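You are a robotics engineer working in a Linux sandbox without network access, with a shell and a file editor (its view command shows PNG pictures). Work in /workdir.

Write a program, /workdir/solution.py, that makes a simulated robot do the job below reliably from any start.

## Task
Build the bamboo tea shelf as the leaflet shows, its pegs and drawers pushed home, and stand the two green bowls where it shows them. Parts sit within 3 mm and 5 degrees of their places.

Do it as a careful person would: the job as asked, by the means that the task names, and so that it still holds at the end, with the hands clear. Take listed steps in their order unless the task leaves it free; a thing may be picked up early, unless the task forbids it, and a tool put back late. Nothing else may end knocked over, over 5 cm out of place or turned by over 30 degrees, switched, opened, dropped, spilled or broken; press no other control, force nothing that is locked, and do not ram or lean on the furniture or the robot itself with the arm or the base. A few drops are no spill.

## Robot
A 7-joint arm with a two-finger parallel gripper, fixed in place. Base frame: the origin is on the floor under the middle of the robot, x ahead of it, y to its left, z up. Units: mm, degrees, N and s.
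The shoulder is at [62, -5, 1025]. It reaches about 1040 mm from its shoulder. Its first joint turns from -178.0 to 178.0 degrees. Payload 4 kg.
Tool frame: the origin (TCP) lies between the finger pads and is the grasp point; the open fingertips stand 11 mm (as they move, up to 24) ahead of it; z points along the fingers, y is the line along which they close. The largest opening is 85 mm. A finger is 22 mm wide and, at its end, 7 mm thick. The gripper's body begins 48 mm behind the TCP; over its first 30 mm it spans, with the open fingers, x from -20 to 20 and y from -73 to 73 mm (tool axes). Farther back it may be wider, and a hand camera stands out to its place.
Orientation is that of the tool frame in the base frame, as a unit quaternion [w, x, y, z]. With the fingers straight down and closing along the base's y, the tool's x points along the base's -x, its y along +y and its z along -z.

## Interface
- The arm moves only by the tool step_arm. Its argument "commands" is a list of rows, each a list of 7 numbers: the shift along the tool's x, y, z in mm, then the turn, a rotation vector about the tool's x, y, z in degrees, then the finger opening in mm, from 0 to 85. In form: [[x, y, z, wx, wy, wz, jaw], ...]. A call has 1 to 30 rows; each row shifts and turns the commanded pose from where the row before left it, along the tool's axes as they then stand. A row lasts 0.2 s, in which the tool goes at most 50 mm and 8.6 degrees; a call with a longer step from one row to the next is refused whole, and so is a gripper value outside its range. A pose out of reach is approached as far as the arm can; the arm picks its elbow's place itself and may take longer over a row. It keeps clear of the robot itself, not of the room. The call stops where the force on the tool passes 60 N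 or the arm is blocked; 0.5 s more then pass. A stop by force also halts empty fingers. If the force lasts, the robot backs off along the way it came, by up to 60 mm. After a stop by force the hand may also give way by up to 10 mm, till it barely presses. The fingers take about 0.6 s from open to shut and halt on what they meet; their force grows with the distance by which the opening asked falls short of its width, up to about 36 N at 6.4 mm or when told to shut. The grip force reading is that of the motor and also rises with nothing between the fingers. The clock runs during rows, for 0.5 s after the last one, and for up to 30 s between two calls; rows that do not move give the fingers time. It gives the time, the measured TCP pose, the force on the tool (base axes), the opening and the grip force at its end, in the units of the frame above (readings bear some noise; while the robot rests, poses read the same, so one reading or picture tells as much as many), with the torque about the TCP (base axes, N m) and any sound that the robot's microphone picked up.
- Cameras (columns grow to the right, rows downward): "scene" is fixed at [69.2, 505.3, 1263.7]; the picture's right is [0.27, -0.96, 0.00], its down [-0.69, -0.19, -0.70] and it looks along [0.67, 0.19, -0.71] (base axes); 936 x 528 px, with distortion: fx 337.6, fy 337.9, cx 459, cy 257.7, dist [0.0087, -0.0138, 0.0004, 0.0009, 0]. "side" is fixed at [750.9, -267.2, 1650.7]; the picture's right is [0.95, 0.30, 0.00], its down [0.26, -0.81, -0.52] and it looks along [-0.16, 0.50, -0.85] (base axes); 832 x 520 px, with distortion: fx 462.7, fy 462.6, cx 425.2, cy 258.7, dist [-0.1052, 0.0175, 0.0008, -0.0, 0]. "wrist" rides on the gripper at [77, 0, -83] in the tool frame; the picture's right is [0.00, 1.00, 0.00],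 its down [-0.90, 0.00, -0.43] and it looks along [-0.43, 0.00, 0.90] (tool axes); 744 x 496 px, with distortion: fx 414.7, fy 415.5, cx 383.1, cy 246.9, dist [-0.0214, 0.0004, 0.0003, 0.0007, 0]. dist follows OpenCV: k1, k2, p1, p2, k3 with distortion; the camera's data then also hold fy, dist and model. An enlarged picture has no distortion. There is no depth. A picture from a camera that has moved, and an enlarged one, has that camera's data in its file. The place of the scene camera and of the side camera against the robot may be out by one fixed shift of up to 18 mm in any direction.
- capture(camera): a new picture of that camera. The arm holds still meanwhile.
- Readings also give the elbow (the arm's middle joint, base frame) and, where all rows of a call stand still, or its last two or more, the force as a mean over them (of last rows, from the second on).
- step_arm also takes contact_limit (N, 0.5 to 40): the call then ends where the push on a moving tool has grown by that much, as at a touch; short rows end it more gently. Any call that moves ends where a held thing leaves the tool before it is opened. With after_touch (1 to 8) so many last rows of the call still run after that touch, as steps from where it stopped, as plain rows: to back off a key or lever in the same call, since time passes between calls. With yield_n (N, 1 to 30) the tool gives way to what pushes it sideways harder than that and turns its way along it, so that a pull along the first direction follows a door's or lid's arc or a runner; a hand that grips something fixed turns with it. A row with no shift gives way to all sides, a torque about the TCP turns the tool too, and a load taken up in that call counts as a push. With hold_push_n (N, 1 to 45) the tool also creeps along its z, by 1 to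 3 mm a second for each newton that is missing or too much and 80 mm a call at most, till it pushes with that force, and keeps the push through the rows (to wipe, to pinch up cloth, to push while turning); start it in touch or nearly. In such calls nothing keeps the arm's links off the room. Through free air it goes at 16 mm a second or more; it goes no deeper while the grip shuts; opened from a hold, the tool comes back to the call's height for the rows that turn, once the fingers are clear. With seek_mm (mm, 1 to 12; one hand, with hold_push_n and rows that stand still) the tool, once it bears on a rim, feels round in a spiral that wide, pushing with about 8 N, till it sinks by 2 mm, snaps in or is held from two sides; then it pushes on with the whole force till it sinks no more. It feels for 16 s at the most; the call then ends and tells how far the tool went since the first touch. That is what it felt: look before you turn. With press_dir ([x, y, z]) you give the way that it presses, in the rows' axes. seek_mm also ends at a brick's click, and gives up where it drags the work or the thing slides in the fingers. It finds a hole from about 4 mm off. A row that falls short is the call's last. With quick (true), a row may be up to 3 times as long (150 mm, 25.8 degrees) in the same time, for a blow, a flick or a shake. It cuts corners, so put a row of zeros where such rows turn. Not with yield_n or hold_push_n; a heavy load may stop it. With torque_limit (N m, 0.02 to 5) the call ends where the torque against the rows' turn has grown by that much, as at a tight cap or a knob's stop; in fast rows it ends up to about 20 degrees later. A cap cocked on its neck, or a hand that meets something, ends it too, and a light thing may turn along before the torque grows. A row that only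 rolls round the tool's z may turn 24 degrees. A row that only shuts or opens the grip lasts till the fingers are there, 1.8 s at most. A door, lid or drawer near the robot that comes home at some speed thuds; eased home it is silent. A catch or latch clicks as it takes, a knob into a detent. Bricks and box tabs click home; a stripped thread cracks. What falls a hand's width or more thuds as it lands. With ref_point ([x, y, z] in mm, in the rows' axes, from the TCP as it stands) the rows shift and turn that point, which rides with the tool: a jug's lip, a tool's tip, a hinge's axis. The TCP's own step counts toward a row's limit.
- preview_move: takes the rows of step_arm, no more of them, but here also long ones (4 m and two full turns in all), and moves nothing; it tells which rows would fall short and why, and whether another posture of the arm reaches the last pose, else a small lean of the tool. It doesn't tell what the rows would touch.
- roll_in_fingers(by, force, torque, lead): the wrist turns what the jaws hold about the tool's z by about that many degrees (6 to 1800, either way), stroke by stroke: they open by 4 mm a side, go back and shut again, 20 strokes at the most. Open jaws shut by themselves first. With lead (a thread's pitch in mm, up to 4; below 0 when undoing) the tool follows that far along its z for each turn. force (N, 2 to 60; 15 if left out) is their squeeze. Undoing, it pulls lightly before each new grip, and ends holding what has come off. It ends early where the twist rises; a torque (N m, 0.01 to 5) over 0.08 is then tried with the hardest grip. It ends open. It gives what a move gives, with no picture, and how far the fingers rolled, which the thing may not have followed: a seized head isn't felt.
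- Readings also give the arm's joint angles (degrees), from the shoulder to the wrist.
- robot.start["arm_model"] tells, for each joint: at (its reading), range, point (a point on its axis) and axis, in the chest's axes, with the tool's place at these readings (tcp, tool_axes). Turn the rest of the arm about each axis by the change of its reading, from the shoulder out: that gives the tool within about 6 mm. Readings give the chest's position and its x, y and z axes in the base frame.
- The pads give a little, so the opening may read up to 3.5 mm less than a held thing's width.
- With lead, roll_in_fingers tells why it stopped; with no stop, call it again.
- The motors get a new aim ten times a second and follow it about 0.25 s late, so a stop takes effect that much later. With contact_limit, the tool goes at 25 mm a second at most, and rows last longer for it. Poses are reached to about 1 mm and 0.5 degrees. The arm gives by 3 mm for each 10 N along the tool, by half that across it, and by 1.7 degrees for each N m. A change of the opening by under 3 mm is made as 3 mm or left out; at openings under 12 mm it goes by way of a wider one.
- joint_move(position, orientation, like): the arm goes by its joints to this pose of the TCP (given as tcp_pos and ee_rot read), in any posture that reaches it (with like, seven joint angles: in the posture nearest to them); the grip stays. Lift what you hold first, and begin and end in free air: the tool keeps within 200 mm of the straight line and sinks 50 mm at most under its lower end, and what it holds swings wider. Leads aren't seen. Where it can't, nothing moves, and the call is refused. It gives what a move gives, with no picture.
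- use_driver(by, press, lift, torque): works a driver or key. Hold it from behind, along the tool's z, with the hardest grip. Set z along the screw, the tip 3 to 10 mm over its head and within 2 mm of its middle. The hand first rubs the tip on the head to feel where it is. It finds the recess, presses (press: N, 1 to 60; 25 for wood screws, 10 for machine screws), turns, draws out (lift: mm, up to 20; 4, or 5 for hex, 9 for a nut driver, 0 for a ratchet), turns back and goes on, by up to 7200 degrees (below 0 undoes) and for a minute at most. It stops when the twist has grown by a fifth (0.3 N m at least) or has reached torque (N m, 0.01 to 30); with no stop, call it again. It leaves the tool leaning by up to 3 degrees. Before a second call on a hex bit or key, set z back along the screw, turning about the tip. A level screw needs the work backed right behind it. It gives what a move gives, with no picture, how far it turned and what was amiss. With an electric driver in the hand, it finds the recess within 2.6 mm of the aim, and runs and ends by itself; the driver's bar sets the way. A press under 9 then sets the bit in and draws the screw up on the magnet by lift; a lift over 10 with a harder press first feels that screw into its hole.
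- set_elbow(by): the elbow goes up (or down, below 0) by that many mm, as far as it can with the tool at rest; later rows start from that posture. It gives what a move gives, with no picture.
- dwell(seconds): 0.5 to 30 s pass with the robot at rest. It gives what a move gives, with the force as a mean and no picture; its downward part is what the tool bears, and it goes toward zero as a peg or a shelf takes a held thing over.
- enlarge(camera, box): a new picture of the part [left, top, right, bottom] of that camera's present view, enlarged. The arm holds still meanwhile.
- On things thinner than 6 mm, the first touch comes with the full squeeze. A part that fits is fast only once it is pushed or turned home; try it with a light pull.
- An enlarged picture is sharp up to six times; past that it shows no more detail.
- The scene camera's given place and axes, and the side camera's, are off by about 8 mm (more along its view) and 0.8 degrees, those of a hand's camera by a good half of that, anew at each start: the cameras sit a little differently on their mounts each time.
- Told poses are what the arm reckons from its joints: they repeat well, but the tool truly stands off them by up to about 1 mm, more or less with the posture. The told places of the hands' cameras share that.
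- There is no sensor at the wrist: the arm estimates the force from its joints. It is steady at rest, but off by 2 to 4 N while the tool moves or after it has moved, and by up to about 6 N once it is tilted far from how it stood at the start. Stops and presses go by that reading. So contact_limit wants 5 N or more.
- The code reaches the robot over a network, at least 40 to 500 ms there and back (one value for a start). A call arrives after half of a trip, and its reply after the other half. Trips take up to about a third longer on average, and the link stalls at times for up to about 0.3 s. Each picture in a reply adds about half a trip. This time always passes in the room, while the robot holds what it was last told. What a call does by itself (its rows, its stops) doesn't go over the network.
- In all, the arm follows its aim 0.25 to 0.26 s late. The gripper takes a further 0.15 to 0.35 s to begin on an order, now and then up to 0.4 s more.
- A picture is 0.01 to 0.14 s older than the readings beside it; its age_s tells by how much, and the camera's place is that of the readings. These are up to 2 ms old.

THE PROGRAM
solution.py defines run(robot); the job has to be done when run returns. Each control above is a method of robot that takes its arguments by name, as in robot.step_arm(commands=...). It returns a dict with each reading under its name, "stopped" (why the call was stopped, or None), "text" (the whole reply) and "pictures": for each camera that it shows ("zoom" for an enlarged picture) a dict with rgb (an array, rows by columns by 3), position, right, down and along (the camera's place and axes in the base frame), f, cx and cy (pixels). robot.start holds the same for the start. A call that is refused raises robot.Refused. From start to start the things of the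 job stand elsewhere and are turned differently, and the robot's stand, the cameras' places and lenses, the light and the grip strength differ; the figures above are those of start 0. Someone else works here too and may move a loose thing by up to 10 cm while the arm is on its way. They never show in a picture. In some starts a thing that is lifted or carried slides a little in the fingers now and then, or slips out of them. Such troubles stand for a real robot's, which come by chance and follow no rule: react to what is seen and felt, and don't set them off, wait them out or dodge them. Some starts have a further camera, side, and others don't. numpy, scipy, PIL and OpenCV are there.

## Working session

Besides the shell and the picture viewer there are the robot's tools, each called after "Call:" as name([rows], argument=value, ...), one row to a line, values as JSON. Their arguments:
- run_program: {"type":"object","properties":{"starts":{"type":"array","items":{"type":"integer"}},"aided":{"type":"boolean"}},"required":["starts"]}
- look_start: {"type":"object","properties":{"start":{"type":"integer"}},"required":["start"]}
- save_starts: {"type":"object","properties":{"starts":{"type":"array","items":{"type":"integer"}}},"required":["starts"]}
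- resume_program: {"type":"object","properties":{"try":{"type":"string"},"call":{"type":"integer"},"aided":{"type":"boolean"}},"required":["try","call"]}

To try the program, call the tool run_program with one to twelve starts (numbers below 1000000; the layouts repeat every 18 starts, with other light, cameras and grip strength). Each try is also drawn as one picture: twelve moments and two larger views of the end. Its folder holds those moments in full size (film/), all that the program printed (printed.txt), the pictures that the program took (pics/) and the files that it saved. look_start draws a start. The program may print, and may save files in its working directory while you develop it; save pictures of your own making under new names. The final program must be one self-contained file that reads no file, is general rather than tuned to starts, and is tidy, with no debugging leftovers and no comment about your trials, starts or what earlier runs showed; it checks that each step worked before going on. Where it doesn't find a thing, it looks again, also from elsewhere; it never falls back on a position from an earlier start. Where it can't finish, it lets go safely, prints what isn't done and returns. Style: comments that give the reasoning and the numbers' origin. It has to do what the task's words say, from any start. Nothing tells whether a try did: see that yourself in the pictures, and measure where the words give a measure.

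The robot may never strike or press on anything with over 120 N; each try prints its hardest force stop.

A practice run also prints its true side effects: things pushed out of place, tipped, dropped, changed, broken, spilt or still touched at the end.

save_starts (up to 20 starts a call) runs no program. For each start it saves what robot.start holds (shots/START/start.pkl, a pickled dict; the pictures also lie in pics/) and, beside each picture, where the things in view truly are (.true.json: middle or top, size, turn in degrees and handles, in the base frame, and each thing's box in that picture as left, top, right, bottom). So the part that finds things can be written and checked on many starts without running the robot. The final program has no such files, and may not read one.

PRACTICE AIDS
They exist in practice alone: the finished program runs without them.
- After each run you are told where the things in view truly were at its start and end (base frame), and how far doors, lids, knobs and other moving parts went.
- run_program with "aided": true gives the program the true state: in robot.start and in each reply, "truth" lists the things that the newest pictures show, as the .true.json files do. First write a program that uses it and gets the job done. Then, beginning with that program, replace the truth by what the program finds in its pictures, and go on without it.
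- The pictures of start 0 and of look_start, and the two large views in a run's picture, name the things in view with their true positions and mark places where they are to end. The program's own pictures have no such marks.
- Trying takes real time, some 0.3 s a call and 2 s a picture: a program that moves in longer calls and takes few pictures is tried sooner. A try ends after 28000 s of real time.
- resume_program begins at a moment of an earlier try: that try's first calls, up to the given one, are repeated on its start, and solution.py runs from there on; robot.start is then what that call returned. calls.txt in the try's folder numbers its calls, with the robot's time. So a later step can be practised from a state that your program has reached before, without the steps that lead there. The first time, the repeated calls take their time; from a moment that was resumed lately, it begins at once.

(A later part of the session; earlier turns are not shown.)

```bash
cd /workdir; cat src/50_arm.py src/60_job.py
```

```text
# ------------------------------------------------------------------ the arm

class Trouble(Exception):
    """A step did not work out; the caller looks again and retries, or gives up."""


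class OutOfReach(Trouble):
    """The hand cannot get to a pose; it still stands in free air."""


class Kinematics:
    """The arm's geometry, as the robot tells it, to judge what is in reach and in which posture."""

    def __init__(self, start):
        model = start["arm_model"]
        chest = pose(np.array(start["chest axes"]).T, start["chest position"])
        self.rest = np.array(model["at"])
        self.limits = np.array(model["range"])
        self.points = apply(chest, model["point"])
        self.axes = unit(np.array(model["axis"]) @ chest[:3, :3].T)
        self.tool = chest @ pose(Rotation.from_matrix(np.array(model["tool_axes"]).T).as_matrix(), model["tcp"])
        self.shoulder = self.points[1]
        self.hand = np.linalg.norm(self.tool[:3, 3] - self.points[5])
        bent = np.zeros((2, 7))
        bent[:, 3] = self.limits[3, ::-1]
        self.folded, self.stretched = np.linalg.norm(self.forward(bent)[1][:, 5] - self.shoulder, axis=1)

    def forward(self, joints):
        """Tool poses, and the joints' points and axes, for rows of joint angles."""
        joints = np.atleast_2d(joints)
        T = np.tile(np.eye(4), (len(joints), 1, 1))
        points, axes = [], []
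        for point, axis, angle in zip(self.points, self.axes, np.radians(joints - self.rest).T):
            points.append(T[:, :3, :3] @ point + T[:, :3, 3])
            axes.append(T[:, :3, :3] @ axis)
            K = np.cross(np.eye(3), axis)
            link = np.tile(np.eye(4), (len(joints), 1, 1))
            link[:, :3, :3] += np.sin(angle)[:, None, None] * K + (1 - np.cos(angle))[:, None, None] * (K @ K)
            link[:, :3, 3] = point - link[:, :3, :3] @ point
            T = T @ link
        return T @ self.tool, np.stack(points, 1), np.stack(axes, 1)

    def _descend(self, q, goals, rounds):
        """Damped least squares; the spare joint holds the elbow up and the joints off their ends."""
        low, high = self.limits.T
        for _ in range(rounds):
            T, points, axes = self.forward(q)
            twist = Rotation.from_matrix(goals[:, :3, :3] @ T[:, :3, :3].transpose(0, 2, 1)).as_rotvec()
            miss = np.c_[(goals[:, :3, 3] - T[:, :3, 3]) / 300, twist]
            J = np.concatenate([np.cross(axes, T[:, None, :3, 3] - points) / 300, axes], 2).transpose(0, 2, 1)
            room = np.minimum(q - low, high - q)
            wish = np.radians(0.3 * np.clip(22 - room, 0, None) * np.sign(low + high - 2 * q))
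            wish[:, 2] -= 0.03 * np.radians(q[:, 2])
            rest = miss - np.einsum("nij,nj->ni", J, wish)
            gain = np.linalg.solve(J @ J.transpose(0, 2, 1) + 0.002 * np.eye(6), rest[..., None])[..., 0]
            step = np.degrees(wish + np.einsum("nij,ni->nj", J, gain))
            step *= 20 / np.maximum(np.abs(step).max(1, keepdims=True), 20)
            q = np.clip(q + step, low, high)
        return q, np.linalg.norm(miss, axis=1) < 0.012

    def strain(self, q, reached):
        """0 for an easy posture, more near a joint's end or with the elbow low, infinite if unfit."""
        low, high = self.limits.T
        room = np.minimum(q - low, high - q)
        room[:, 3] = np.minimum(q[:, 3] - low[3] - 8, 2 * (high[3] - q[:, 3]))
        elbow = self.forward(q)[1][:, 3, 2] - self.shoulder[2]
        cost = np.sum((np.clip(25 - room, 0, None) / 15) ** 2, 1) + (q[:, 2] / 60) ** 2 + np.clip(150 - elbow, 0, None) / 200
        # The mast stands behind the shoulder, so the upper arm must not lean far back.
        cost += (np.clip(-q[:, 1], 0, None) / 8) ** 2
        sound = reached & (room.min(1) > 2) & (elbow > 10) & (np.abs(q[:, 2]) < 85) & (q[:, 1] > -14)
        return np.where(sound, cost, np.inf)

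    def guess(self, tools):
        """A quick stand-in for the strain of many tool poses, from where they put the wrist."""
        wrist = tools[:, :3, 3] - self.hand * tools[:, :3, 2] - self.shoulder
        span = np.linalg.norm(wrist, axis=1)
        room = np.minimum(span - self.folded, self.stretched - span)
        # The last joint ends where the camera is on the robot's side of the hand.
        inward = np.abs(wrap(heading(tools[:, :3, 0].T) - heading(-wrist.T)))
        cost = (np.clip(70 - room, 0, None) / 45) ** 2 + (np.clip(40 - inward, 0, None) / 35) ** 2
        return np.where(room > 15, cost, np.inf)

    def rise(self, T, level):
        """Tool poses from T up to a level. Near full stretch the hand has to come closer as it rises."""
        wrist = backed(T, self.hand)[:3, 3] - self.shoulder
        span, poses = max(self.stretched - 30, np.linalg.norm(wrist)), []
        for height in np.linspace(0, max(0, level - T[2, 3]), 3)[1:]:
            over = np.linalg.norm(wrist[:2]) - np.sqrt(max(span ** 2 - (wrist[2] + height) ** 2, 0))
            poses.append(shift(*(-max(over, 0) * unit(wrist[:2])), height) @ T)
        return poses

    def solve(self, goals):
        """The easiest posture for each tool pose, and its strain."""
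        goals = np.asarray(goals).reshape(-1, 4, 4)
        azimuth = heading((goals[:, :3, 3] - 300 * goals[:, :3, 2] - self.shoulder).T)
        roll = wrap(heading(goals[:, :3, 0].T) - azimuth)
        seeds = []
        for swivel, wrist, extra in ((0, 55, 0), (0, -20, 0), (40, 55, 0), (-40, 55, 0), (0, 55, 360)):
            seed = np.tile([0.0, 35, swivel, 90, 0, wrist, 0], (len(goals), 1))
            seed[:, 0], seed[:, 6] = azimuth + 0.5 * swivel, np.clip(roll - extra * np.sign(roll), -170, 170)
            seeds.append(seed)
        q, reached = self._descend(np.vstack(seeds), np.tile(goals, (len(seeds), 1, 1)), 40)
        cost = self.strain(q, reached).reshape(len(seeds), -1)
        best, each = cost.argmin(0), np.arange(len(goals))
        return q.reshape(len(seeds), -1, 7)[best, each], cost[best, each]

    def follow(self, q, goals):
        """The postures that grow out of q for nearby tool poses, and their strain."""
        q, reached = self._descend(np.array(q, float).reshape(-1, 7), np.asarray(goals).reshape(-1, 4, 4), 20)
        return q, self.strain(q, reached)


class Arm:
    """Moves and readings. The rows of step_arm count from the commanded pose, so that is kept here."""

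    def __init__(self, robot):
        self.robot, self.kinematics, self.lens = robot, Kinematics(robot.start), Lens()
        self._read(robot.start)
        self.aim, self.trust, self.jaw = self.tool.copy(), 1, 85.0

    def _read(self, reply):
        w, x, y, z = reply["ee_rot"]
        self.tool = pose(Rotation.from_quat([x, y, z, w]).as_matrix(), reply["tcp_pos"])
        self.force = np.array(reply["contact_force"])
        self.gap, self.joints = reply["finger_gap"], np.array(reply["joint angles"])
        self.stopped, self.text = reply["stopped"], reply["text"]

    def _rows(self, path, step, twist):
        rows, here = [], self.aim
        for goal in path:
            way, spin = goal[:3, 3] - here[:3, 3], rotvec(inv(here) @ goal)
            n = int(max(np.ceil(np.linalg.norm(way) / step - 1e-6), np.ceil(np.linalg.norm(spin) / twist - 1e-6)))
            for _ in range(n):
                row = np.r_[here[:3, :3].T @ way / n, spin / n]
                rows.append([float(v) for v in row] + [float(self.jaw)])
                here = here @ small_pose(row)
        return rows

    def move(self, *path, step=30.0, twist=7.0, rest=0, **options):
        """Go straight through the poses. True if it got there, False after a touch or a stop."""
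        rows = self._rows(path, step, twist) + [[0.0] * 6 + [float(self.jaw)]] * rest
        for first in range(0, len(rows), 30):
            line = [self.aim]
            for row in rows[first:first + 30]:
                line.append(line[-1] @ small_pose(np.array(row[:6])))
            self._read(self.robot.step_arm(commands=rows[first:first + 30], **options))
            if self.stopped:
                self._after_stop(line)
                if "left the tool" in self.stopped:
                    raise Trouble("the part left the fingers")
                return False
            self.aim = line[-1]
            # A pose is reached to 1 mm and 0.5 degrees, and the arm gives 3 mm for 10 N; more is a shortfall.
            off, askew = distance(self.aim, self.tool)
            load = np.linalg.norm(self.force)
            if off > 2.5 + 0.35 * load or askew > 1.5 + 0.15 * load:
                self.aim, self.trust = self.tool.copy(), 1
                return False
        return True

    def _after_stop(self, line):
        """After a touch the command lies on the rows' line where the tool got to; else at the tool."""
        here, self.aim, nearest = self.tool[:3, 3], self.tool.copy(), 3.0
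        for a, b in zip(line, line[1:]) if "row's line" in self.stopped else ():
            way = b[:3, 3] - a[:3, 3]
            at = a[:3, 3] + way * np.clip((here - a[:3, 3]) @ way / max(way @ way, 1e-9), 0, 1)
            if np.linalg.norm(at - here) < nearest:
                self.aim, nearest = pose(a[:3, :3], at), np.linalg.norm(at - here)
        if nearest == 3.0:
            self.trust = 1

    def glide(self, *path, **options):
        """A move through free air, which has to arrive."""
        if not self.move(*path, **options):
            raise Trouble("the arm did not get where it should: " + (self.stopped or "out of reach"))
        # The tool scatters about its command, so the mean of the misses tells where the command is.
        self.trust = min(self.trust + 1, 8)
        self.aim = self.aim @ small_pose(difference(self.aim, self.tool) / self.trust)

    def fingers(self, opening):
        self.jaw = float(np.clip(opening, 0, 85))
        self._read(self.robot.step_arm(commands=[[0.0] * 6 + [self.jaw]]))

    def reaches(self, *path):
        """Whether the robot itself expects to get through the poses from where it stands."""
        rows = self._rows(path, 1000, 90)
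        return not rows or "fall short" not in self.robot.preview_move(commands=rows[:30])["text"]

    def swing(self, goal, joints):
        """Go by the joints to a pose, in the given posture."""
        x, y, z, w = (float(v) for v in Rotation.from_matrix(goal[:3, :3]).as_quat())
        try:
            self._read(self.robot.joint_move(position=[float(v) for v in goal[:3, 3]], orientation=[w, x, y, z],
                                             like=[float(v) for v in joints]))
        except self.robot.Refused as refusal:
            raise OutOfReach(f"the arm found no way: {refusal}") from None
        arrived = not self.stopped and distance(goal, self.tool)[0] < 4
        self.aim, self.trust = (goal if arrived else self.tool).copy(), 1
        if not arrived:
            raise Trouble("the arm did not get where it should: " + (self.stopped or "out of reach"))

    def look(self, box=None):
        """A picture from the hand, or an enlarged part of it."""
        if box is None:
            picture = self.robot.capture(camera="wrist")["pictures"]["wrist"]
        else:
            picture = self.robot.enlarge(camera="wrist", box=[int(v) for v in box])["pictures"]["zoom"]
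        view = View(picture, self.lens, gap=self.gap)
        # The camera's axes are told to more places than the tool's, so the tool is reckoned from them.
        view.tool = view.told @ inv(CAMERA_IN_TOOL)
        return view

    def close_up(self, view, shape, T):
        """The picture itself for a large part; for a peg, its surroundings three times enlarged."""
        if shape.radius > 30:
            return view
        half = np.array([view.width, view.height]) / 6
        middle = np.clip(view.project(apply(T, shape.middle)), half, 5 * half - 1)
        return self.look(np.r_[middle - half, middle + half])


# ------------------------------------------------------------------ the bench

DOWN = np.diag([-1.0, 1, -1, 1])   # fingers down, closing along y, the camera on the -x side


class Thing:
    def __init__(self, kind, T):
        self.kind, self.pose, self.shape = kind, T, SHAPES[kind]
        self.place = None      # its place in the shelf's axes, once it is built in
        self.lost = False      # it is not where `pose` says

    @property
    def middle(self):
        return apply(self.pose, self.shape.middle)


@functools.lru_cache(None)
def part_points(kind):
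    return skin(SHAPES[kind].pieces, 5)


class Bench:
    """What is on the table, and the moves and looks that every step needs."""

    def __init__(self, robot):
        self.arm = Arm(robot)
        self.things, self.table = [], None
        self.held, self.grip, self.in_hand = None, None, None
        self.failed = []       # poses of the tool at which something went wrong

    def others(self, *leave_out):
        """What may hide a thing from the camera."""
        return [(t.shape, t.pose, -0.2 if t.place is not None or t.kind in FIXTURES else 1.0) for t in self.things
                if t not in leave_out and t is not self.held and not t.lost]

    def clearance(self, points, leave_out=(), most=30.0):
        """The least distance, up to `most`, between points and the table or the things on it."""
        least = most if self.table is None else min(most, points[:, 2].min() - self.table)
        lo, hi = points.min(0), points.max(0)
        for thing in self.things:
            middle = thing.middle
            if least < 0 or thing in leave_out or thing is self.held or thing.lost or (
                    np.linalg.norm(middle - middle.clip(lo, hi)) > thing.shape.radius + least):
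                continue
            local = apply(inv(thing.pose), points)
            local = local[((local > thing.shape.lo - least) & (local < thing.shape.hi + least)).all(1)]
            if len(local):
                least = min(least, thing.shape.gap(local).min())
        return least

    def room(self, tool, gap, *leave_out):
        """The clearance of the hand at a pose, with the fingers that far open."""
        return self.clearance(apply(tool, hand_points(int(round(gap)))), leave_out)

    def in_sight(self, tool, gap, points, *leave_out):
        """The share of some points that the hand's camera would see; it takes in 81 by 59 degrees."""
        camera = tool @ CAMERA_IN_TOOL
        local = apply(inv(camera), points)
        seen = (np.abs(local[:, :2]) < local[:, 2:] * (0.85, 0.57)).all(1)
        hand = [(finger_shape(gap), tool, 0)] + ([(self.held.shape, tool @ self.in_hand, 0)] if self.held else [])
        for shape, T, _ in self.others(*leave_out) + hand:
            seen &= ~shape.blocks(apply(inv(T), points), apply(inv(T), camera[:3, 3]))
        return seen.mean()

    def awkward(self, tools):
        """A quick cost of tool poses: their lean, their reach, and whether one like them has failed before."""
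        leaning = np.degrees(np.arccos(np.clip(-tools[:, 2, 2], -1, 1)))
        cost = np.where(leaning < 66, (leaning / 40) ** 2 + self.arm.kinematics.guess(tools), np.inf)
        for T in self.failed:
            cost += 1.5 * (np.linalg.norm(tools[:, :3, 3] - T[:3, 3], axis=1) < 40) * (
                np.einsum("nij,ij->n", tools[:, :3, :3], T[:3, :3]) > 2.9)
        return cost

    def tight(self, tool, stations, *leave_out):
        """What little room and a strained posture add to that, at a pose and the (pose, opening) round it."""
        kinematics, room = self.arm.kinematics, 4.0
        for T, gap in stations:
            room = min(room, self.room(T, gap, *leave_out))
            if room < 0.7:
                return np.inf
        joints, strain = kinematics.solve([tool])
        if np.isfinite(strain[0]):
            strain = kinematics.follow([joints[0]] * len(stations), [T for T, _ in stations])[1]
        return max(0, strain.max() - kinematics.guess(tool[None])[0]) + (4 - room) / 6

    def _route(self, goal, joints):
        """The lowest way to a pose that clears everything: up, round as the joints would go, down."""
        arm, kinematics = self.arm, self.arm.kinematics
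        load = hand_points(int(round(arm.gap)))
        if self.held:
            load = np.vstack([load, apply(self.in_hand, part_points(self.held.kind))])
        start = arm.aim
        far = distance(start, goal)[0] > 140
        snug = min(25.0, *(self.clearance(apply(T, load)) - 2 for T in (start, goal)))
        for level in min(start[2, 3], goal[2, 3]) + np.r_[-500, 0:400:20]:
            up, down = kinematics.rise(start, level), kinematics.rise(goal, level)[::-1]
            q = kinematics.follow([arm.joints, joints], [up[-1], down[0]])[0]
            count = int(np.clip(np.abs(q[1] - q[0]).max() / 5, 2, 22))
            way = list(kinematics.forward(np.linspace(q[0], q[1], count + 1))[0][1:-1]) if far or count > 6 else []
            points = [apply(T, load) for T in blend([up[-1]] + way + [down[0]], 20)]
            # A loose thing may have been moved since it was seen; those are up to 55 mm high.
            low = far and self.table is not None and min(p[:, 2].min() for p in points) < self.table + 70
            if not low and all(self.clearance(p) >= (25 if far else snug) for p in points):
                return up, way, down + [goal], q[1]
        raise OutOfReach("no free way for the hand")

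    def travel(self, goal, then=()):
        """Go through free air to a pose, in a posture that also reaches the poses `then`."""
        arm, kinematics = self.arm, self.arm.kinematics
        joints, strain = kinematics.solve([goal])
        if not np.isfinite(strain[0]):
            raise OutOfReach("a pose is out of reach")
        up, way, down, over = self._route(goal, joints[0])
        path = up + way + down
        if not arm.reaches(*path, *then):
            # Going by the joints, the tool may stray and sink by 50 mm, so that is done higher up.
            level = max(up[-1][2, 3], down[0][2, 3]) + 70
            path = kinematics.rise(goal, level)[::-1] + [goal]
            if not arm.move(*kinematics.rise(arm.aim, level), step=40) and arm.stopped:
                raise Trouble("the arm did not get where it should: " + arm.stopped)
            arm.swing(path[0], kinematics.follow(over, path[0])[0][0])
            if not arm.reaches(*path, *then):
                raise OutOfReach("a pose is out of reach")
        arm.glide(*path, step=40, twist=8, rest=1)

    def open_to(self, tool):
        """Whether the hand, with what it holds, can stand at a pose to take a picture."""
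        if self.held and self.clearance(apply(tool @ self.in_hand, part_points(self.held.kind))) < 15:
            return False
        return self.room(tool, self.arm.gap) > 15 and self.arm.kinematics.solve([tool])[1][0] < 3

    def looks(self, tools, count, look=None):
        """Pictures from the first `count` of some tool poses that the hand can get to."""
        views = []
        for tool in tools:
            if len(views) < count and self.open_to(tool):
                with contextlib.suppress(OutOfReach):
                    self.travel(tool)
                    views.append((look or self.arm.look)())
        return views


# ------------------------------------------------------------------ choosing a grip

Plan = collections.namedtuple("Plan", "cost grip start goal")
FROM_ABOVE = [shift(z=40), SAME]


class Planner:
    """Finds grips that work at both ends of a part's way, if need be by way of places to set it down."""

    def __init__(self, bench, thing):
        self.bench, self.thing, self.kinematics = bench, thing, bench.arm.kinematics

    def _rough(self, poses, approach):
        """A lower bound of the cost of each grip at each pose of the part."""
        tools = np.array([g.tool for g in grips(self.thing.kind)])
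        tools = ((approach[-1] @ np.array(poses))[None] @ tools[:, None]).reshape(-1, 4, 4)
        cost = self.bench.awkward(tools)
        # A part that slides in sideways wants the camera ahead of the fingers, where it sees the opening.
        way = unit(approach[-1][:2, 3] - approach[-2][:2, 3])
        if np.linalg.norm(approach[-1][:2, 3] - approach[-2][:2, 3]) > 1:
            cost += 2.5 * (1 - unit(tools[:, :2, 0]) @ way)
        return cost.reshape(-1, len(poses))

    def _exact(self, grip, end, approach):
        """What tight room and a strained posture add, with the part coming to `end` by the shifts `approach`."""
        tools = [a @ end @ grip.tool for a in approach]
        stations = [(t, grip.width) for t in tools] + [(backed(tools[-1], way), grip.opening) for way in (0, 30, 80)]
        cost = self.bench.tight(tools[-1], stations, self.thing)
        # The camera should see the part there.
        points = apply(approach[-1] @ end, part_points(self.thing.kind)[::7])
        return cost + 2 * (np.isfinite(cost) and self.bench.in_sight(tools[-1], grip.width, points, self.thing) < 0.05)

    def _direct(self, starts, goals, approach):
        """Plans from each of the starts to one of the goals, the easiest first; few are worked out in full."""
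        options = grips(self.thing.kind)
        ends = [(poses, self._rough(poses, way), way, set()) for poses, way in ((starts, FROM_ABOVE), (goals, approach))]
        own = np.array([g.cost for g in options], float)
        for _ in range(1500):
            total = own + ends[0][1].min(1) + ends[1][1].min(1)
            g = total.argmin()
            if total[g] > 10:
                return
            if not options[g].fits:
                own[g] = np.inf
                continue
            best = [cost[g].argmin() for _, cost, _, _ in ends]
            for (poses, cost, way, done), i in sorted(zip(ends, best), key=lambda end: len(end[0][0])):
                if (g, i) not in done:
                    done.add((g, i))
                    # The bonus ends the search once a plan is nearly as good as any can be.
                    cost[g, i] += self._exact(options[g], poses[i], way) - 0.15
                    break
            else:
                yield Plan(total[g], options[g], starts[best[0]], goals[best[1]])
                ends[0][1][:, best[0]] = np.inf

    def _twins(self, T):
        return [T @ twin for twin in TWINS.get(self.thing.kind, [SAME])]

    def stages(self, rest):
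        """The poses in which the part could be set down, lying that way, clear of other things."""
        bench, shape, poses = self.bench, self.thing.shape, []
        lying = rest @ shift(*-shape.middle)
        lying = raised(lying, -apply(lying, shape.corners)[:, 2].min())
        for mat in bench.things:
            for (x, y), yaw in itertools.product(SPOTS.get(mat.kind, ()), range(0, 360, 30)):
                T = mat.pose @ shift(x, y, 8) @ turn(EZ, yaw) @ lying
                if bench.clearance(apply(raised(T, 13), part_points(self.thing.kind)), (self.thing, mat)) > 20:
                    poses.append(T)
        return poses

    def _via(self, goals, approach, stops):
        if not stops:
            return next(self._direct(self._twins(self.thing.pose), goals, approach), None)
        for rest in STAGE_RESTS.get(self.thing.kind, [SAME]):
            stages = self.stages(rest)
            for last in itertools.islice(self._direct(stages, goals, approach), 6) if stages else ():
                first = self._via(self._twins(last.start), FROM_ABOVE, stops - 1)
                if first:
                    return first._replace(cost=first.cost + last.cost + 1)

    def plan(self, goal, approach):
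        """The next leg of the part's way, and whether it is the last."""
        goals, approach = self._twins(goal), [goal @ a @ inv(goal) for a in approach]
        direct = self._via(goals, approach, 0)
        # A grip that costs more than this is so awkward that two easy ones may be better.
        staged = None if direct and direct.cost < 3 else self._via(goals, approach, 1)
        if direct and not (staged and staged.cost < direct.cost):
            return direct, True
        return staged or self._via(goals, approach, 2), False
```

```bash
cd /workdir; cat src/70_survey.py src/90_main.py
```

```text
# ------------------------------------------------------------------ finding the things

def from_above(x, y, z, azimuth=None):
    """The tool's pose with the camera at a point, looking straight down, the fingers on the robot's side."""
    facing = turn(EZ, (heading((x, y)) if azimuth is None else azimuth) - 90) @ turn(EX, 180)
    return shift(x, y, z) @ facing @ inv(CAMERA_IN_TOOL)


def overviews(stations):
    """From this height a picture takes in 800 mm of the table, and the hand passes over the leaflet."""
    return [from_above(*apply(turn(EZ, azimuth), (radius, 0, 1190))) for azimuth, radius in stations]


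def aimed(frame, point, yaw, tilt, way):
    """The tool turned and tilted against a frame, with a point `way` ahead of the fingers and in clear view."""
    return shift(*apply(frame, point)) @ turn(EZ, heading(frame[:3, 1]) + yaw) @ turn(EY, tilt) @ DOWN @ shift(44, 0, -way)


def misfit(thing, T):
    """How far a part is from a pose: the shift of its middle and the turn, for the nearest of its twins."""
    return min(((np.linalg.norm(thing.middle - apply(T, thing.shape.middle)), distance(thing.pose @ twin, T)[1])
                for twin in TWINS.get(thing.kind, [SAME])), key=lambda pair: pair[1])


class Scout(Bench):
    """Finds the things and keeps track of them."""

    def survey(self):
        lens = self.arm.lens
        views = self._find_plinth()
        views += self.sweep()
        lens.balance(views)
        self._fit_plinth(best_views(views, self.plinth.middle, 6), 15)
        self.table = self.plinth.pose[2, 3]
        self._find_leaflet(views)
        # Close pictures of the plinth with the hand turned four ways tell how the camera sits on the hand.
        # The hand is kept 45 mm higher meanwhile, since the parts round it are not known yet.
        self.table += 45
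        close = self.looks([aimed(self.plinth.pose, (0, 0, 20), yaw, tilt, 155) for yaw, tilt in (
            (90, 0), (180, 25), (270, 0), (180, -5), (90, 30), (270, 25), (135, 10), (225, 10))], 5)
        if self._fit_plinth(close, 10) < 0.6:
            raise Trouble("the plinth is not where it seemed to be")
        self.table = self.plinth.pose[2, 3]
        for leaflet in self.things[1:]:
            near = best_views(views, leaflet.pose[:3, 3], 4)
            leaflet.pose = fit(SHAPES["drawing"], leaflet.pose, near, [5, 5, 5, 1, 1, 2], self.others(leaflet))[0]
        for kind, count in LOOSE.items():
            for _ in range(count):
                T, share = find(kind, [SAME], views[-14:], self.others(), *self._whole_table())
                self.things.append(Thing(kind, self.plinth.pose if T is None else T))
                self.things[-1].lost = share < 0.5
        for thing in self.things:
            self.search_table(thing)
        self._find_mats(views)

    def sweep(self, extra=0):
        """Pictures of the table up to 70 degrees to both sides of the plinth, near and far."""
        middle = heading(self.plinth.middle)
        stations = ((15, 420), (48, 420), (47, 560), (38, 700), (13, 700), (-13, 700), (-38, 700), (-47, 560), (-48, 420), (-15, 420))
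        return self.looks(overviews([(middle + a * (1 + extra), r - 60 * extra) for a, r in stations]), len(stations))

    def _whole_table(self):
        middle = self.plinth.middle[:2]
        return np.r_[np.maximum(middle - 620, (-150, -1000)), self.table], np.r_[np.minimum(middle + 620, 1050), self.table + 18]

    def _fit_plinth(self, views, reach):
        self.plinth.pose, share, _ = fit(self.plinth.shape, self.plinth.pose, views, [10, 10, 10, 0.1, 0.1, 3],
                                         self.others(self.plinth), reach, self.arm.lens)
        return share

    def _find_plinth(self):
        """Look further and further to the sides until the plinth shows; neither the table's height nor the
        camera's mounting is known yet, so both are fitted along with each guess."""
        lens, shape, views = self.arm.lens, SHAPES["plinth"], []
        for azimuths in ((-40, -15, 15, 40), (65, 28, 0, -28, -65), (-90, -115, 90, 115)):
            views += self.looks(overviews([(a, 540) for a in azimuths]), 5)
            lens.balance(views)
            fits = []
            for T in guesses("plinth", [SAME], views, [], (-300, -850, 600), (950, 850, 900), 12)[:6]:
                for turned in (T, T @ turn(EZ, 180)):
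                    near = best_views(views, T[:3, 3], 4)
                    found, share, count = fit(shape, turned, near, [20, 20, 20, 0.1, 0.1, 5], [], 25, lens)
                    fits.append((share * count / (count + 40), found, lens.fix))
                    lens.fix = SAME
            score, T, fix = max(fits, key=lambda f: f[0], default=(0, None, None))
            if score > 0.5:
                self.plinth, lens.fix = Thing("plinth", T), fix
                self.plinth.place = SAME
                self.things = [self.plinth]
                return views
        raise Trouble("the plinth was not found")

    def _find_leaflet(self, views):
        lo, hi = self._whole_table()
        T, share = find("drawing", [SAME], views, self.others(), lo + (0, 0, 10), hi + (0, 0, 5), 5.0)
        if share > 0.45:
            self.things.append(Thing("leaflet", T))

    def _find_mats(self, views):
        """The grey boards have no colour to find them by, but each is square with the parts packed on it."""
        for kind, part, places in (("rack", "tall upright", [shift(x, 10) for x in (-92, -46)]),
                                   ("mat", "long board", [shift(-92, 0) @ turn(EZ, 90)])):
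            fits = []
            for thing, place, yaw in itertools.product(self.things, places, (0, 180)):
                if thing.kind == part and not thing.lost:
                    T = shift(*thing.middle[:2], self.table) @ turn(EZ, heading(thing.pose[:3, 0]) + yaw) @ inv(place)
                    fits.append(fit(SHAPES[kind], T, best_views(views, T[:3, 3], 4), [8, 8, 0.1, 0.1, 0.1, 3], self.others(), 8))
            T, share, _ = max(fits, key=lambda f: f[1], default=(None, 0, 0))
            if share > 0.45:
                self.things.append(Thing(kind, T))

    def around(self, point):
        """Four pictures from above, round a point."""
        x, y = point[:2] * np.clip(np.linalg.norm(point[:2]), 430, 720) / np.linalg.norm(point[:2])
        spots = [apply(turn(EZ, heading(point) + a), (75, 0, 0)) + (x, y, 0) for a in (45, 135, 225, 315, 0, 90, 180, 270)]
        self.arm.jaw = 85.0
        return self.looks([from_above(a, b, self.table + height) for height in (340, 440) for a, b, _ in spots], 4)

    def search_round(self, point):
        """Find lost parts near a point: a moved thing goes 100 mm at most, a dropped one rolls about as far."""
        views = self.around(point)
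        self.check_loose(views, point, 250)
        lo, hi = np.r_[point[:2] - 190, self.table], np.r_[point[:2] + 190, self.table]
        for thing in self.things:
            if not thing.lost:
                continue
            best = None, 0.5
            # It lies on the table or a grey board, or else on the shelf. A wrong way up fits about half
            # the edges and the right way three quarters or more.
            for tilt, (low, high) in itertools.product([SAME] + TILTS, ((0, 25), (25, 165))):
                rests = [tilt @ rest for rest in RESTS.get(thing.kind, [SAME])]
                if best[1] < 0.72:
                    best = max(best, find(thing.kind, rests, views, self.others(), lo + low * EZ, hi + high * EZ), key=lambda f: f[1])
            if best[0] is not None:
                thing.pose, thing.lost = best[0], False

    def search_table(self, thing):
        """Look over the whole table for a lost part, and closely at what may be it."""
        for extra in (0, 0.5):
            if thing.lost:
                views = self.sweep(extra)
                self.check_loose(views, self.plinth.middle, 2000)
                T, _ = find(thing.kind, RESTS.get(thing.kind, [SAME]), views, self.others(), *self._whole_table())
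                if T is not None:
                    self.search_round(apply(T, thing.shape.middle))

    def refit(self, thing, views, reach=6.0):
        """Fit a loose part anew. False if the pictures should show it there and do not."""
        def fitted(height):
            return fit(thing.shape, raised(thing.pose, height), views, spread, self.others(thing), reach)

        spread = [5, 5, 3] + [200 / thing.shape.radius] * 3
        T, share, count = fitted(0)
        if share < 0.7 and count >= 20:
            # From above, a wrong height still fits half the edges.
            T, share, count = max([(T, share, count)] + [f for f in map(fitted, (-16, -8, 8, 16)) if f[1] > share + 0.15],
                                  key=lambda f: f[1])
        if share >= 0.5 and count >= 20:
            thing.pose = T
        return share >= 0.5 or count < 20

    def check_loose(self, views, point, radius):
        for thing in self.things:
            if thing.kind in LOOSE and thing.place is None and not thing.lost and thing is not self.held and (
                    np.linalg.norm((thing.middle - point)[:2]) < radius):
                thing.lost = not self.refit(thing, best_views(views, thing.middle, 4))

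    def built(self):
        return [t for t in self.things if t.place is not None]

    def fit_built(self, parts, start, views, spread, reach):
        """Fit built parts as one body; gives the shelf's pose as they have it, and the share of edges seen."""
        others = self.others(*parts)
        if self.held:
            others += [(self.held.shape, view.tool @ self.in_hand, 1.0) for view in views]
        T, share, count = fit(Shape.union([(t.shape, t.place) for t in parts]), start, views, spread, others, reach)
        return (T, share) if count >= 20 else (start, 1.0)

    def move_shelf(self, T):
        """The shelf can only slide and turn on the table."""
        back, now = np.linalg.inv(self.plinth.pose), shift(*T[:2, 3], self.table) @ turn(EZ, heading(T[:3, 0]))
        for thing in self.built():
            thing.pose = now @ back @ thing.pose

    def _fit_frame(self, views, reach):
        frame = [t for t in self.built() if t.kind not in ("peg", "drawer", "bowl")]
        T, share = self.fit_built(frame, self.plinth.pose, views, [0.7, 0.7, 0.5, 0.05, 0.05, 0.2], 2)
        if share < 0.8 and reach > 2:
            # A few edges fit in many ways, so the shelf counts as moved only if that fits clearly better.
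            moved = self.fit_built(frame, self.plinth.pose, views, [reach, reach, 0.5, 0.05, 0.05, reach / 3], reach)
            if moved[1] > share + 0.12:
                return moved
        return T, share

    def fit_shelf(self, views, reach):
        T, share = self._fit_frame(views, reach)
        if share < 0.45:
            raise Trouble("the shelf does not show where it stood")
        self.move_shelf(T)

    def register(self, views, reach):
        """Fit the shelf to pictures from unlike postures. In each the arm is up to 1 mm off in its own way,
        so the shelf is put at the mean and each picture's camera is shifted to agree with that."""
        fits = [(view, *self._fit_frame([view], reach)) for view in views]
        fits = [(view, T) for view, T, share in fits if share >= 0.5]
        if not fits:
            raise Trouble("the shelf does not show where it stood")
        self.move_shelf(self.plinth.pose @ small_pose(np.mean([difference(self.plinth.pose, T) for _, T in fits], 0)))
        for view, T in fits:
            view.told, view.tool = (self.plinth.pose @ inv(T) @ P for P in (view.told, view.tool))
        return [view for view, _ in fits]

    def find_shelf(self):
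        """Look at the shelf from the front and from above, and search for it if it is not where it stood."""
        self.arm.jaw = 85.0
        top = max(apply(t.place, t.shape.corners)[:, 2].max() for t in self.built())
        views = self.looks([aimed(self.plinth.pose, (x, y, top / 2), yaw, tilt, way) for way in (210, 260) for x, y, yaw, tilt in (
            (-50, -50, 90, 0), (0, 0, 180, 25), (50, -50, 270, 0), (0, -30, 135, 15), (0, -30, 225, 15))], 3)
        for reach in (5, 14):
            with contextlib.suppress(Trouble):
                return self.register(views, reach)
        more = views + self.around(self.plinth.middle)
        here = np.r_[self.plinth.middle[:2], self.table]
        loose = [(t.shape, t.pose) for t in self.things if t.kind in FIXTURES]
        best = 0.5, None
        for T in guesses("plinth", [SAME], more, loose, here - (130, 130, 0), here + (130, 130, 4), 8)[:6]:
            for turned in (T, T @ turn(EZ, 180)):
                self.move_shelf(turned)
                T, share = self._fit_frame(more, 14)
                best = max(best, (share, T), key=lambda f: f[0])
        if best[1] is None:
            raise Trouble("the shelf was not found")
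        self.move_shelf(best[1])
        return self.register(views, 5)


# ------------------------------------------------------------------ the whole job

class Job(Builder):
    """Goes through the leaflet's steps; after any trouble it gets clear, looks again and goes on from there."""

    def __init__(self, robot):
        super().__init__(robot)
        self.done = []
        self.bound_for = None  # the step that the held part was taken for

    def part_at(self, step):
        return next((t for t in self.things if t.place is step.place), None)

    def do(self, step):
        if self.held and self.bound_for is not step:
            self.put_away()
        if self.part_at(step) is None:
            fresh = self.held is None
            if fresh:
                self.bound_for = None
                self.fetch(step)
            # After a trouble there is one more try with the same grip.
            self.bound_for = step if fresh else None
            self.place(step)
        self.settle(self.part_at(step), step)
        self.done.append(step)
        self.working = None

    def put_away(self):
        """Set the held part down where the present grip allows: back where it came from, or on a free spot."""
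        planner = Planner(self, self.held)
        goals = [self.source] + [T for rest in RESTS.get(self.held.kind, [SAME]) for T in planner.stages(rest)]
        tools = np.array([self.carrying(T) for T in goals])
        costs = self.awkward(tools)
        costs[0] += 3 if self.at_shelf(self.source[:3, 3]) else -1
        for i in np.argsort(costs)[:40]:
            stations = [(backed(tools[i], way), self.grip.opening) for way in (0, 40)]
            if np.isfinite(costs[i] + self.tight(tools[i], stations)):
                with contextlib.suppress(OutOfReach):
                    return self.set_down(goals[i])
        # With no such spot, it is lowered as it hangs, over where it came from, till it touches.
        hanging = self.arm.aim @ self.in_hand
        goal = shift(*(apply(self.source, self.held.shape.middle) - apply(hanging, self.held.shape.middle))) @ hanging
        lowest = min(apply(goal, self.held.shape.corners)[:, 2].min(), apply(self.carrying(goal), hand_points(85))[:, 2].min())
        self.set_down(raised(goal, self.table + 4 - lowest))

    def still_held(self):
        """Whether the part is still in the fingers; if it has swung round there, its pose is found anew."""
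        if self.arm.gap < 1.5:
            return False
        view, was, fits = self.arm.look(), self.in_hand, []
        pads = shift(z=tip_reach(self.arm.gap) - 8)
        for angle in (0, -15, 15, -30, 30, -45, 45, -60, 60, -75, 75, -90, 90):
            self.in_hand = pads @ turn(EY, angle) @ inv(pads) @ was
            fits.append(self.fit_held(view, 10, 10, 10))
        share, self.in_hand = max(fits, key=lambda f: f[0] + 0.1 * (f is fits[0]))
        if share < 0.5:
            self.in_hand, self.bound_for = was, None
        return True

    def get_clear(self):
        """Take the hand out of where it was working, and see whether it still holds its part."""
        arm = self.arm
        if self.held and arm.gap < self.grip.width - 4 or not self.held and arm.jaw == 0:
            # Fingers that have lost their part, or are pinching, take a moment to shut.
            arm.move(rest=3)
        if not self.held and arm.gap > arm.jaw + 3:
            arm.fingers(arm.gap + 10)
        way, self.way_out = self.way_out, None
        if way is not None:
            arm.move(shift(*way) @ arm.aim, step=4, rest=1)
        arm.move(*arm.kinematics.rise(arm.aim, arm.aim[2, 3] + 30), step=6, rest=3)
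        if self.held and not self.still_held():
            print(f"The {self.held.kind} has slipped out of the fingers.")
            self.held.pose, self.held.lost, self.held = self.dropped_at, True, None

    def inspect(self):
        """Look the shelf over: which steps want a closer look, where lost parts are, and whether a loose
        part sits at a place that is still free."""
        views = self.find_shelf()
        for step in list(self.done):
            # A part that others are built on is held by them.
            if not any(step.kind in s.base and self.part_at(s) for s in STEPS):
                left = self.way_left(self.part_at(step), step, views)
                if left is None or left > 1.6:
                    self.done.remove(step)
        self.check_loose(views, self.plinth.middle, 200)
        self.adopt(views)
        for thing in self.things:
            if thing.lost:
                self.search_round(thing.middle)
                self.search_table(thing)
        self.adopt(views)

    def adopt(self, views):
        """A part that slipped just over its place may have dropped in."""
        for step, thing in itertools.product(STEPS, self.things):
            if thing.kind == step.kind and thing.place is None and self.part_at(step) is None:
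                away = thing.middle - apply(self.plinth.pose @ step.place, thing.shape.middle)
                if np.linalg.norm(away) < (60 if thing.lost else 5 + step.level * step.engage):
                    if self.way_left(thing, step, views) is not None:
                        thing.place, thing.lost = step.place, False

    def work(self):
        """True when everything is built and has been seen to hold."""
        troubles, checked = collections.Counter(), True
        while True:
            step = next((s for s in STEPS if s not in self.done), None)
            try:
                if not checked and not self.held:
                    self.inspect()
                    checked = True
                elif step is None:
                    return True
                else:
                    self.do(step)
                    checked = len(self.done) < len(STEPS)
            except Trouble as trouble:
                print(f"Trouble: {trouble}.")
                if self.held:
                    self.dropped_at = self.arm.tool @ self.in_hand
                if self.working is not None:
                    self.failed.append(self.working)
                self.working, checked = None, False
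                self.get_clear()
                troubles[step] += 1
                if troubles[step] > 8:
                    return False

    def finish(self):
        """Let go of anything held, and take the hand up and away from the shelf."""
        with contextlib.suppress(Trouble):
            if self.held:
                self.put_away()
        if not self.held:
            self.arm.jaw = 85.0
        self.arm.move(*self.arm.kinematics.rise(self.arm.aim, self.arm.aim[2, 3] + 60), rest=1)


def run(robot):
    job = Job(robot)
    for _ in range(3):
        try:
            job.survey()
        except Trouble as trouble:
            print(f"Trouble: {trouble}.")
            job.get_clear()
        else:
            job.work()
            break
    job.finish()
    missing = [step.kind for step in STEPS if step not in job.done]
    print("Not done: " + ", ".join(missing) + "." if missing else "The tea shelf is built and the bowls stand on it.")
```

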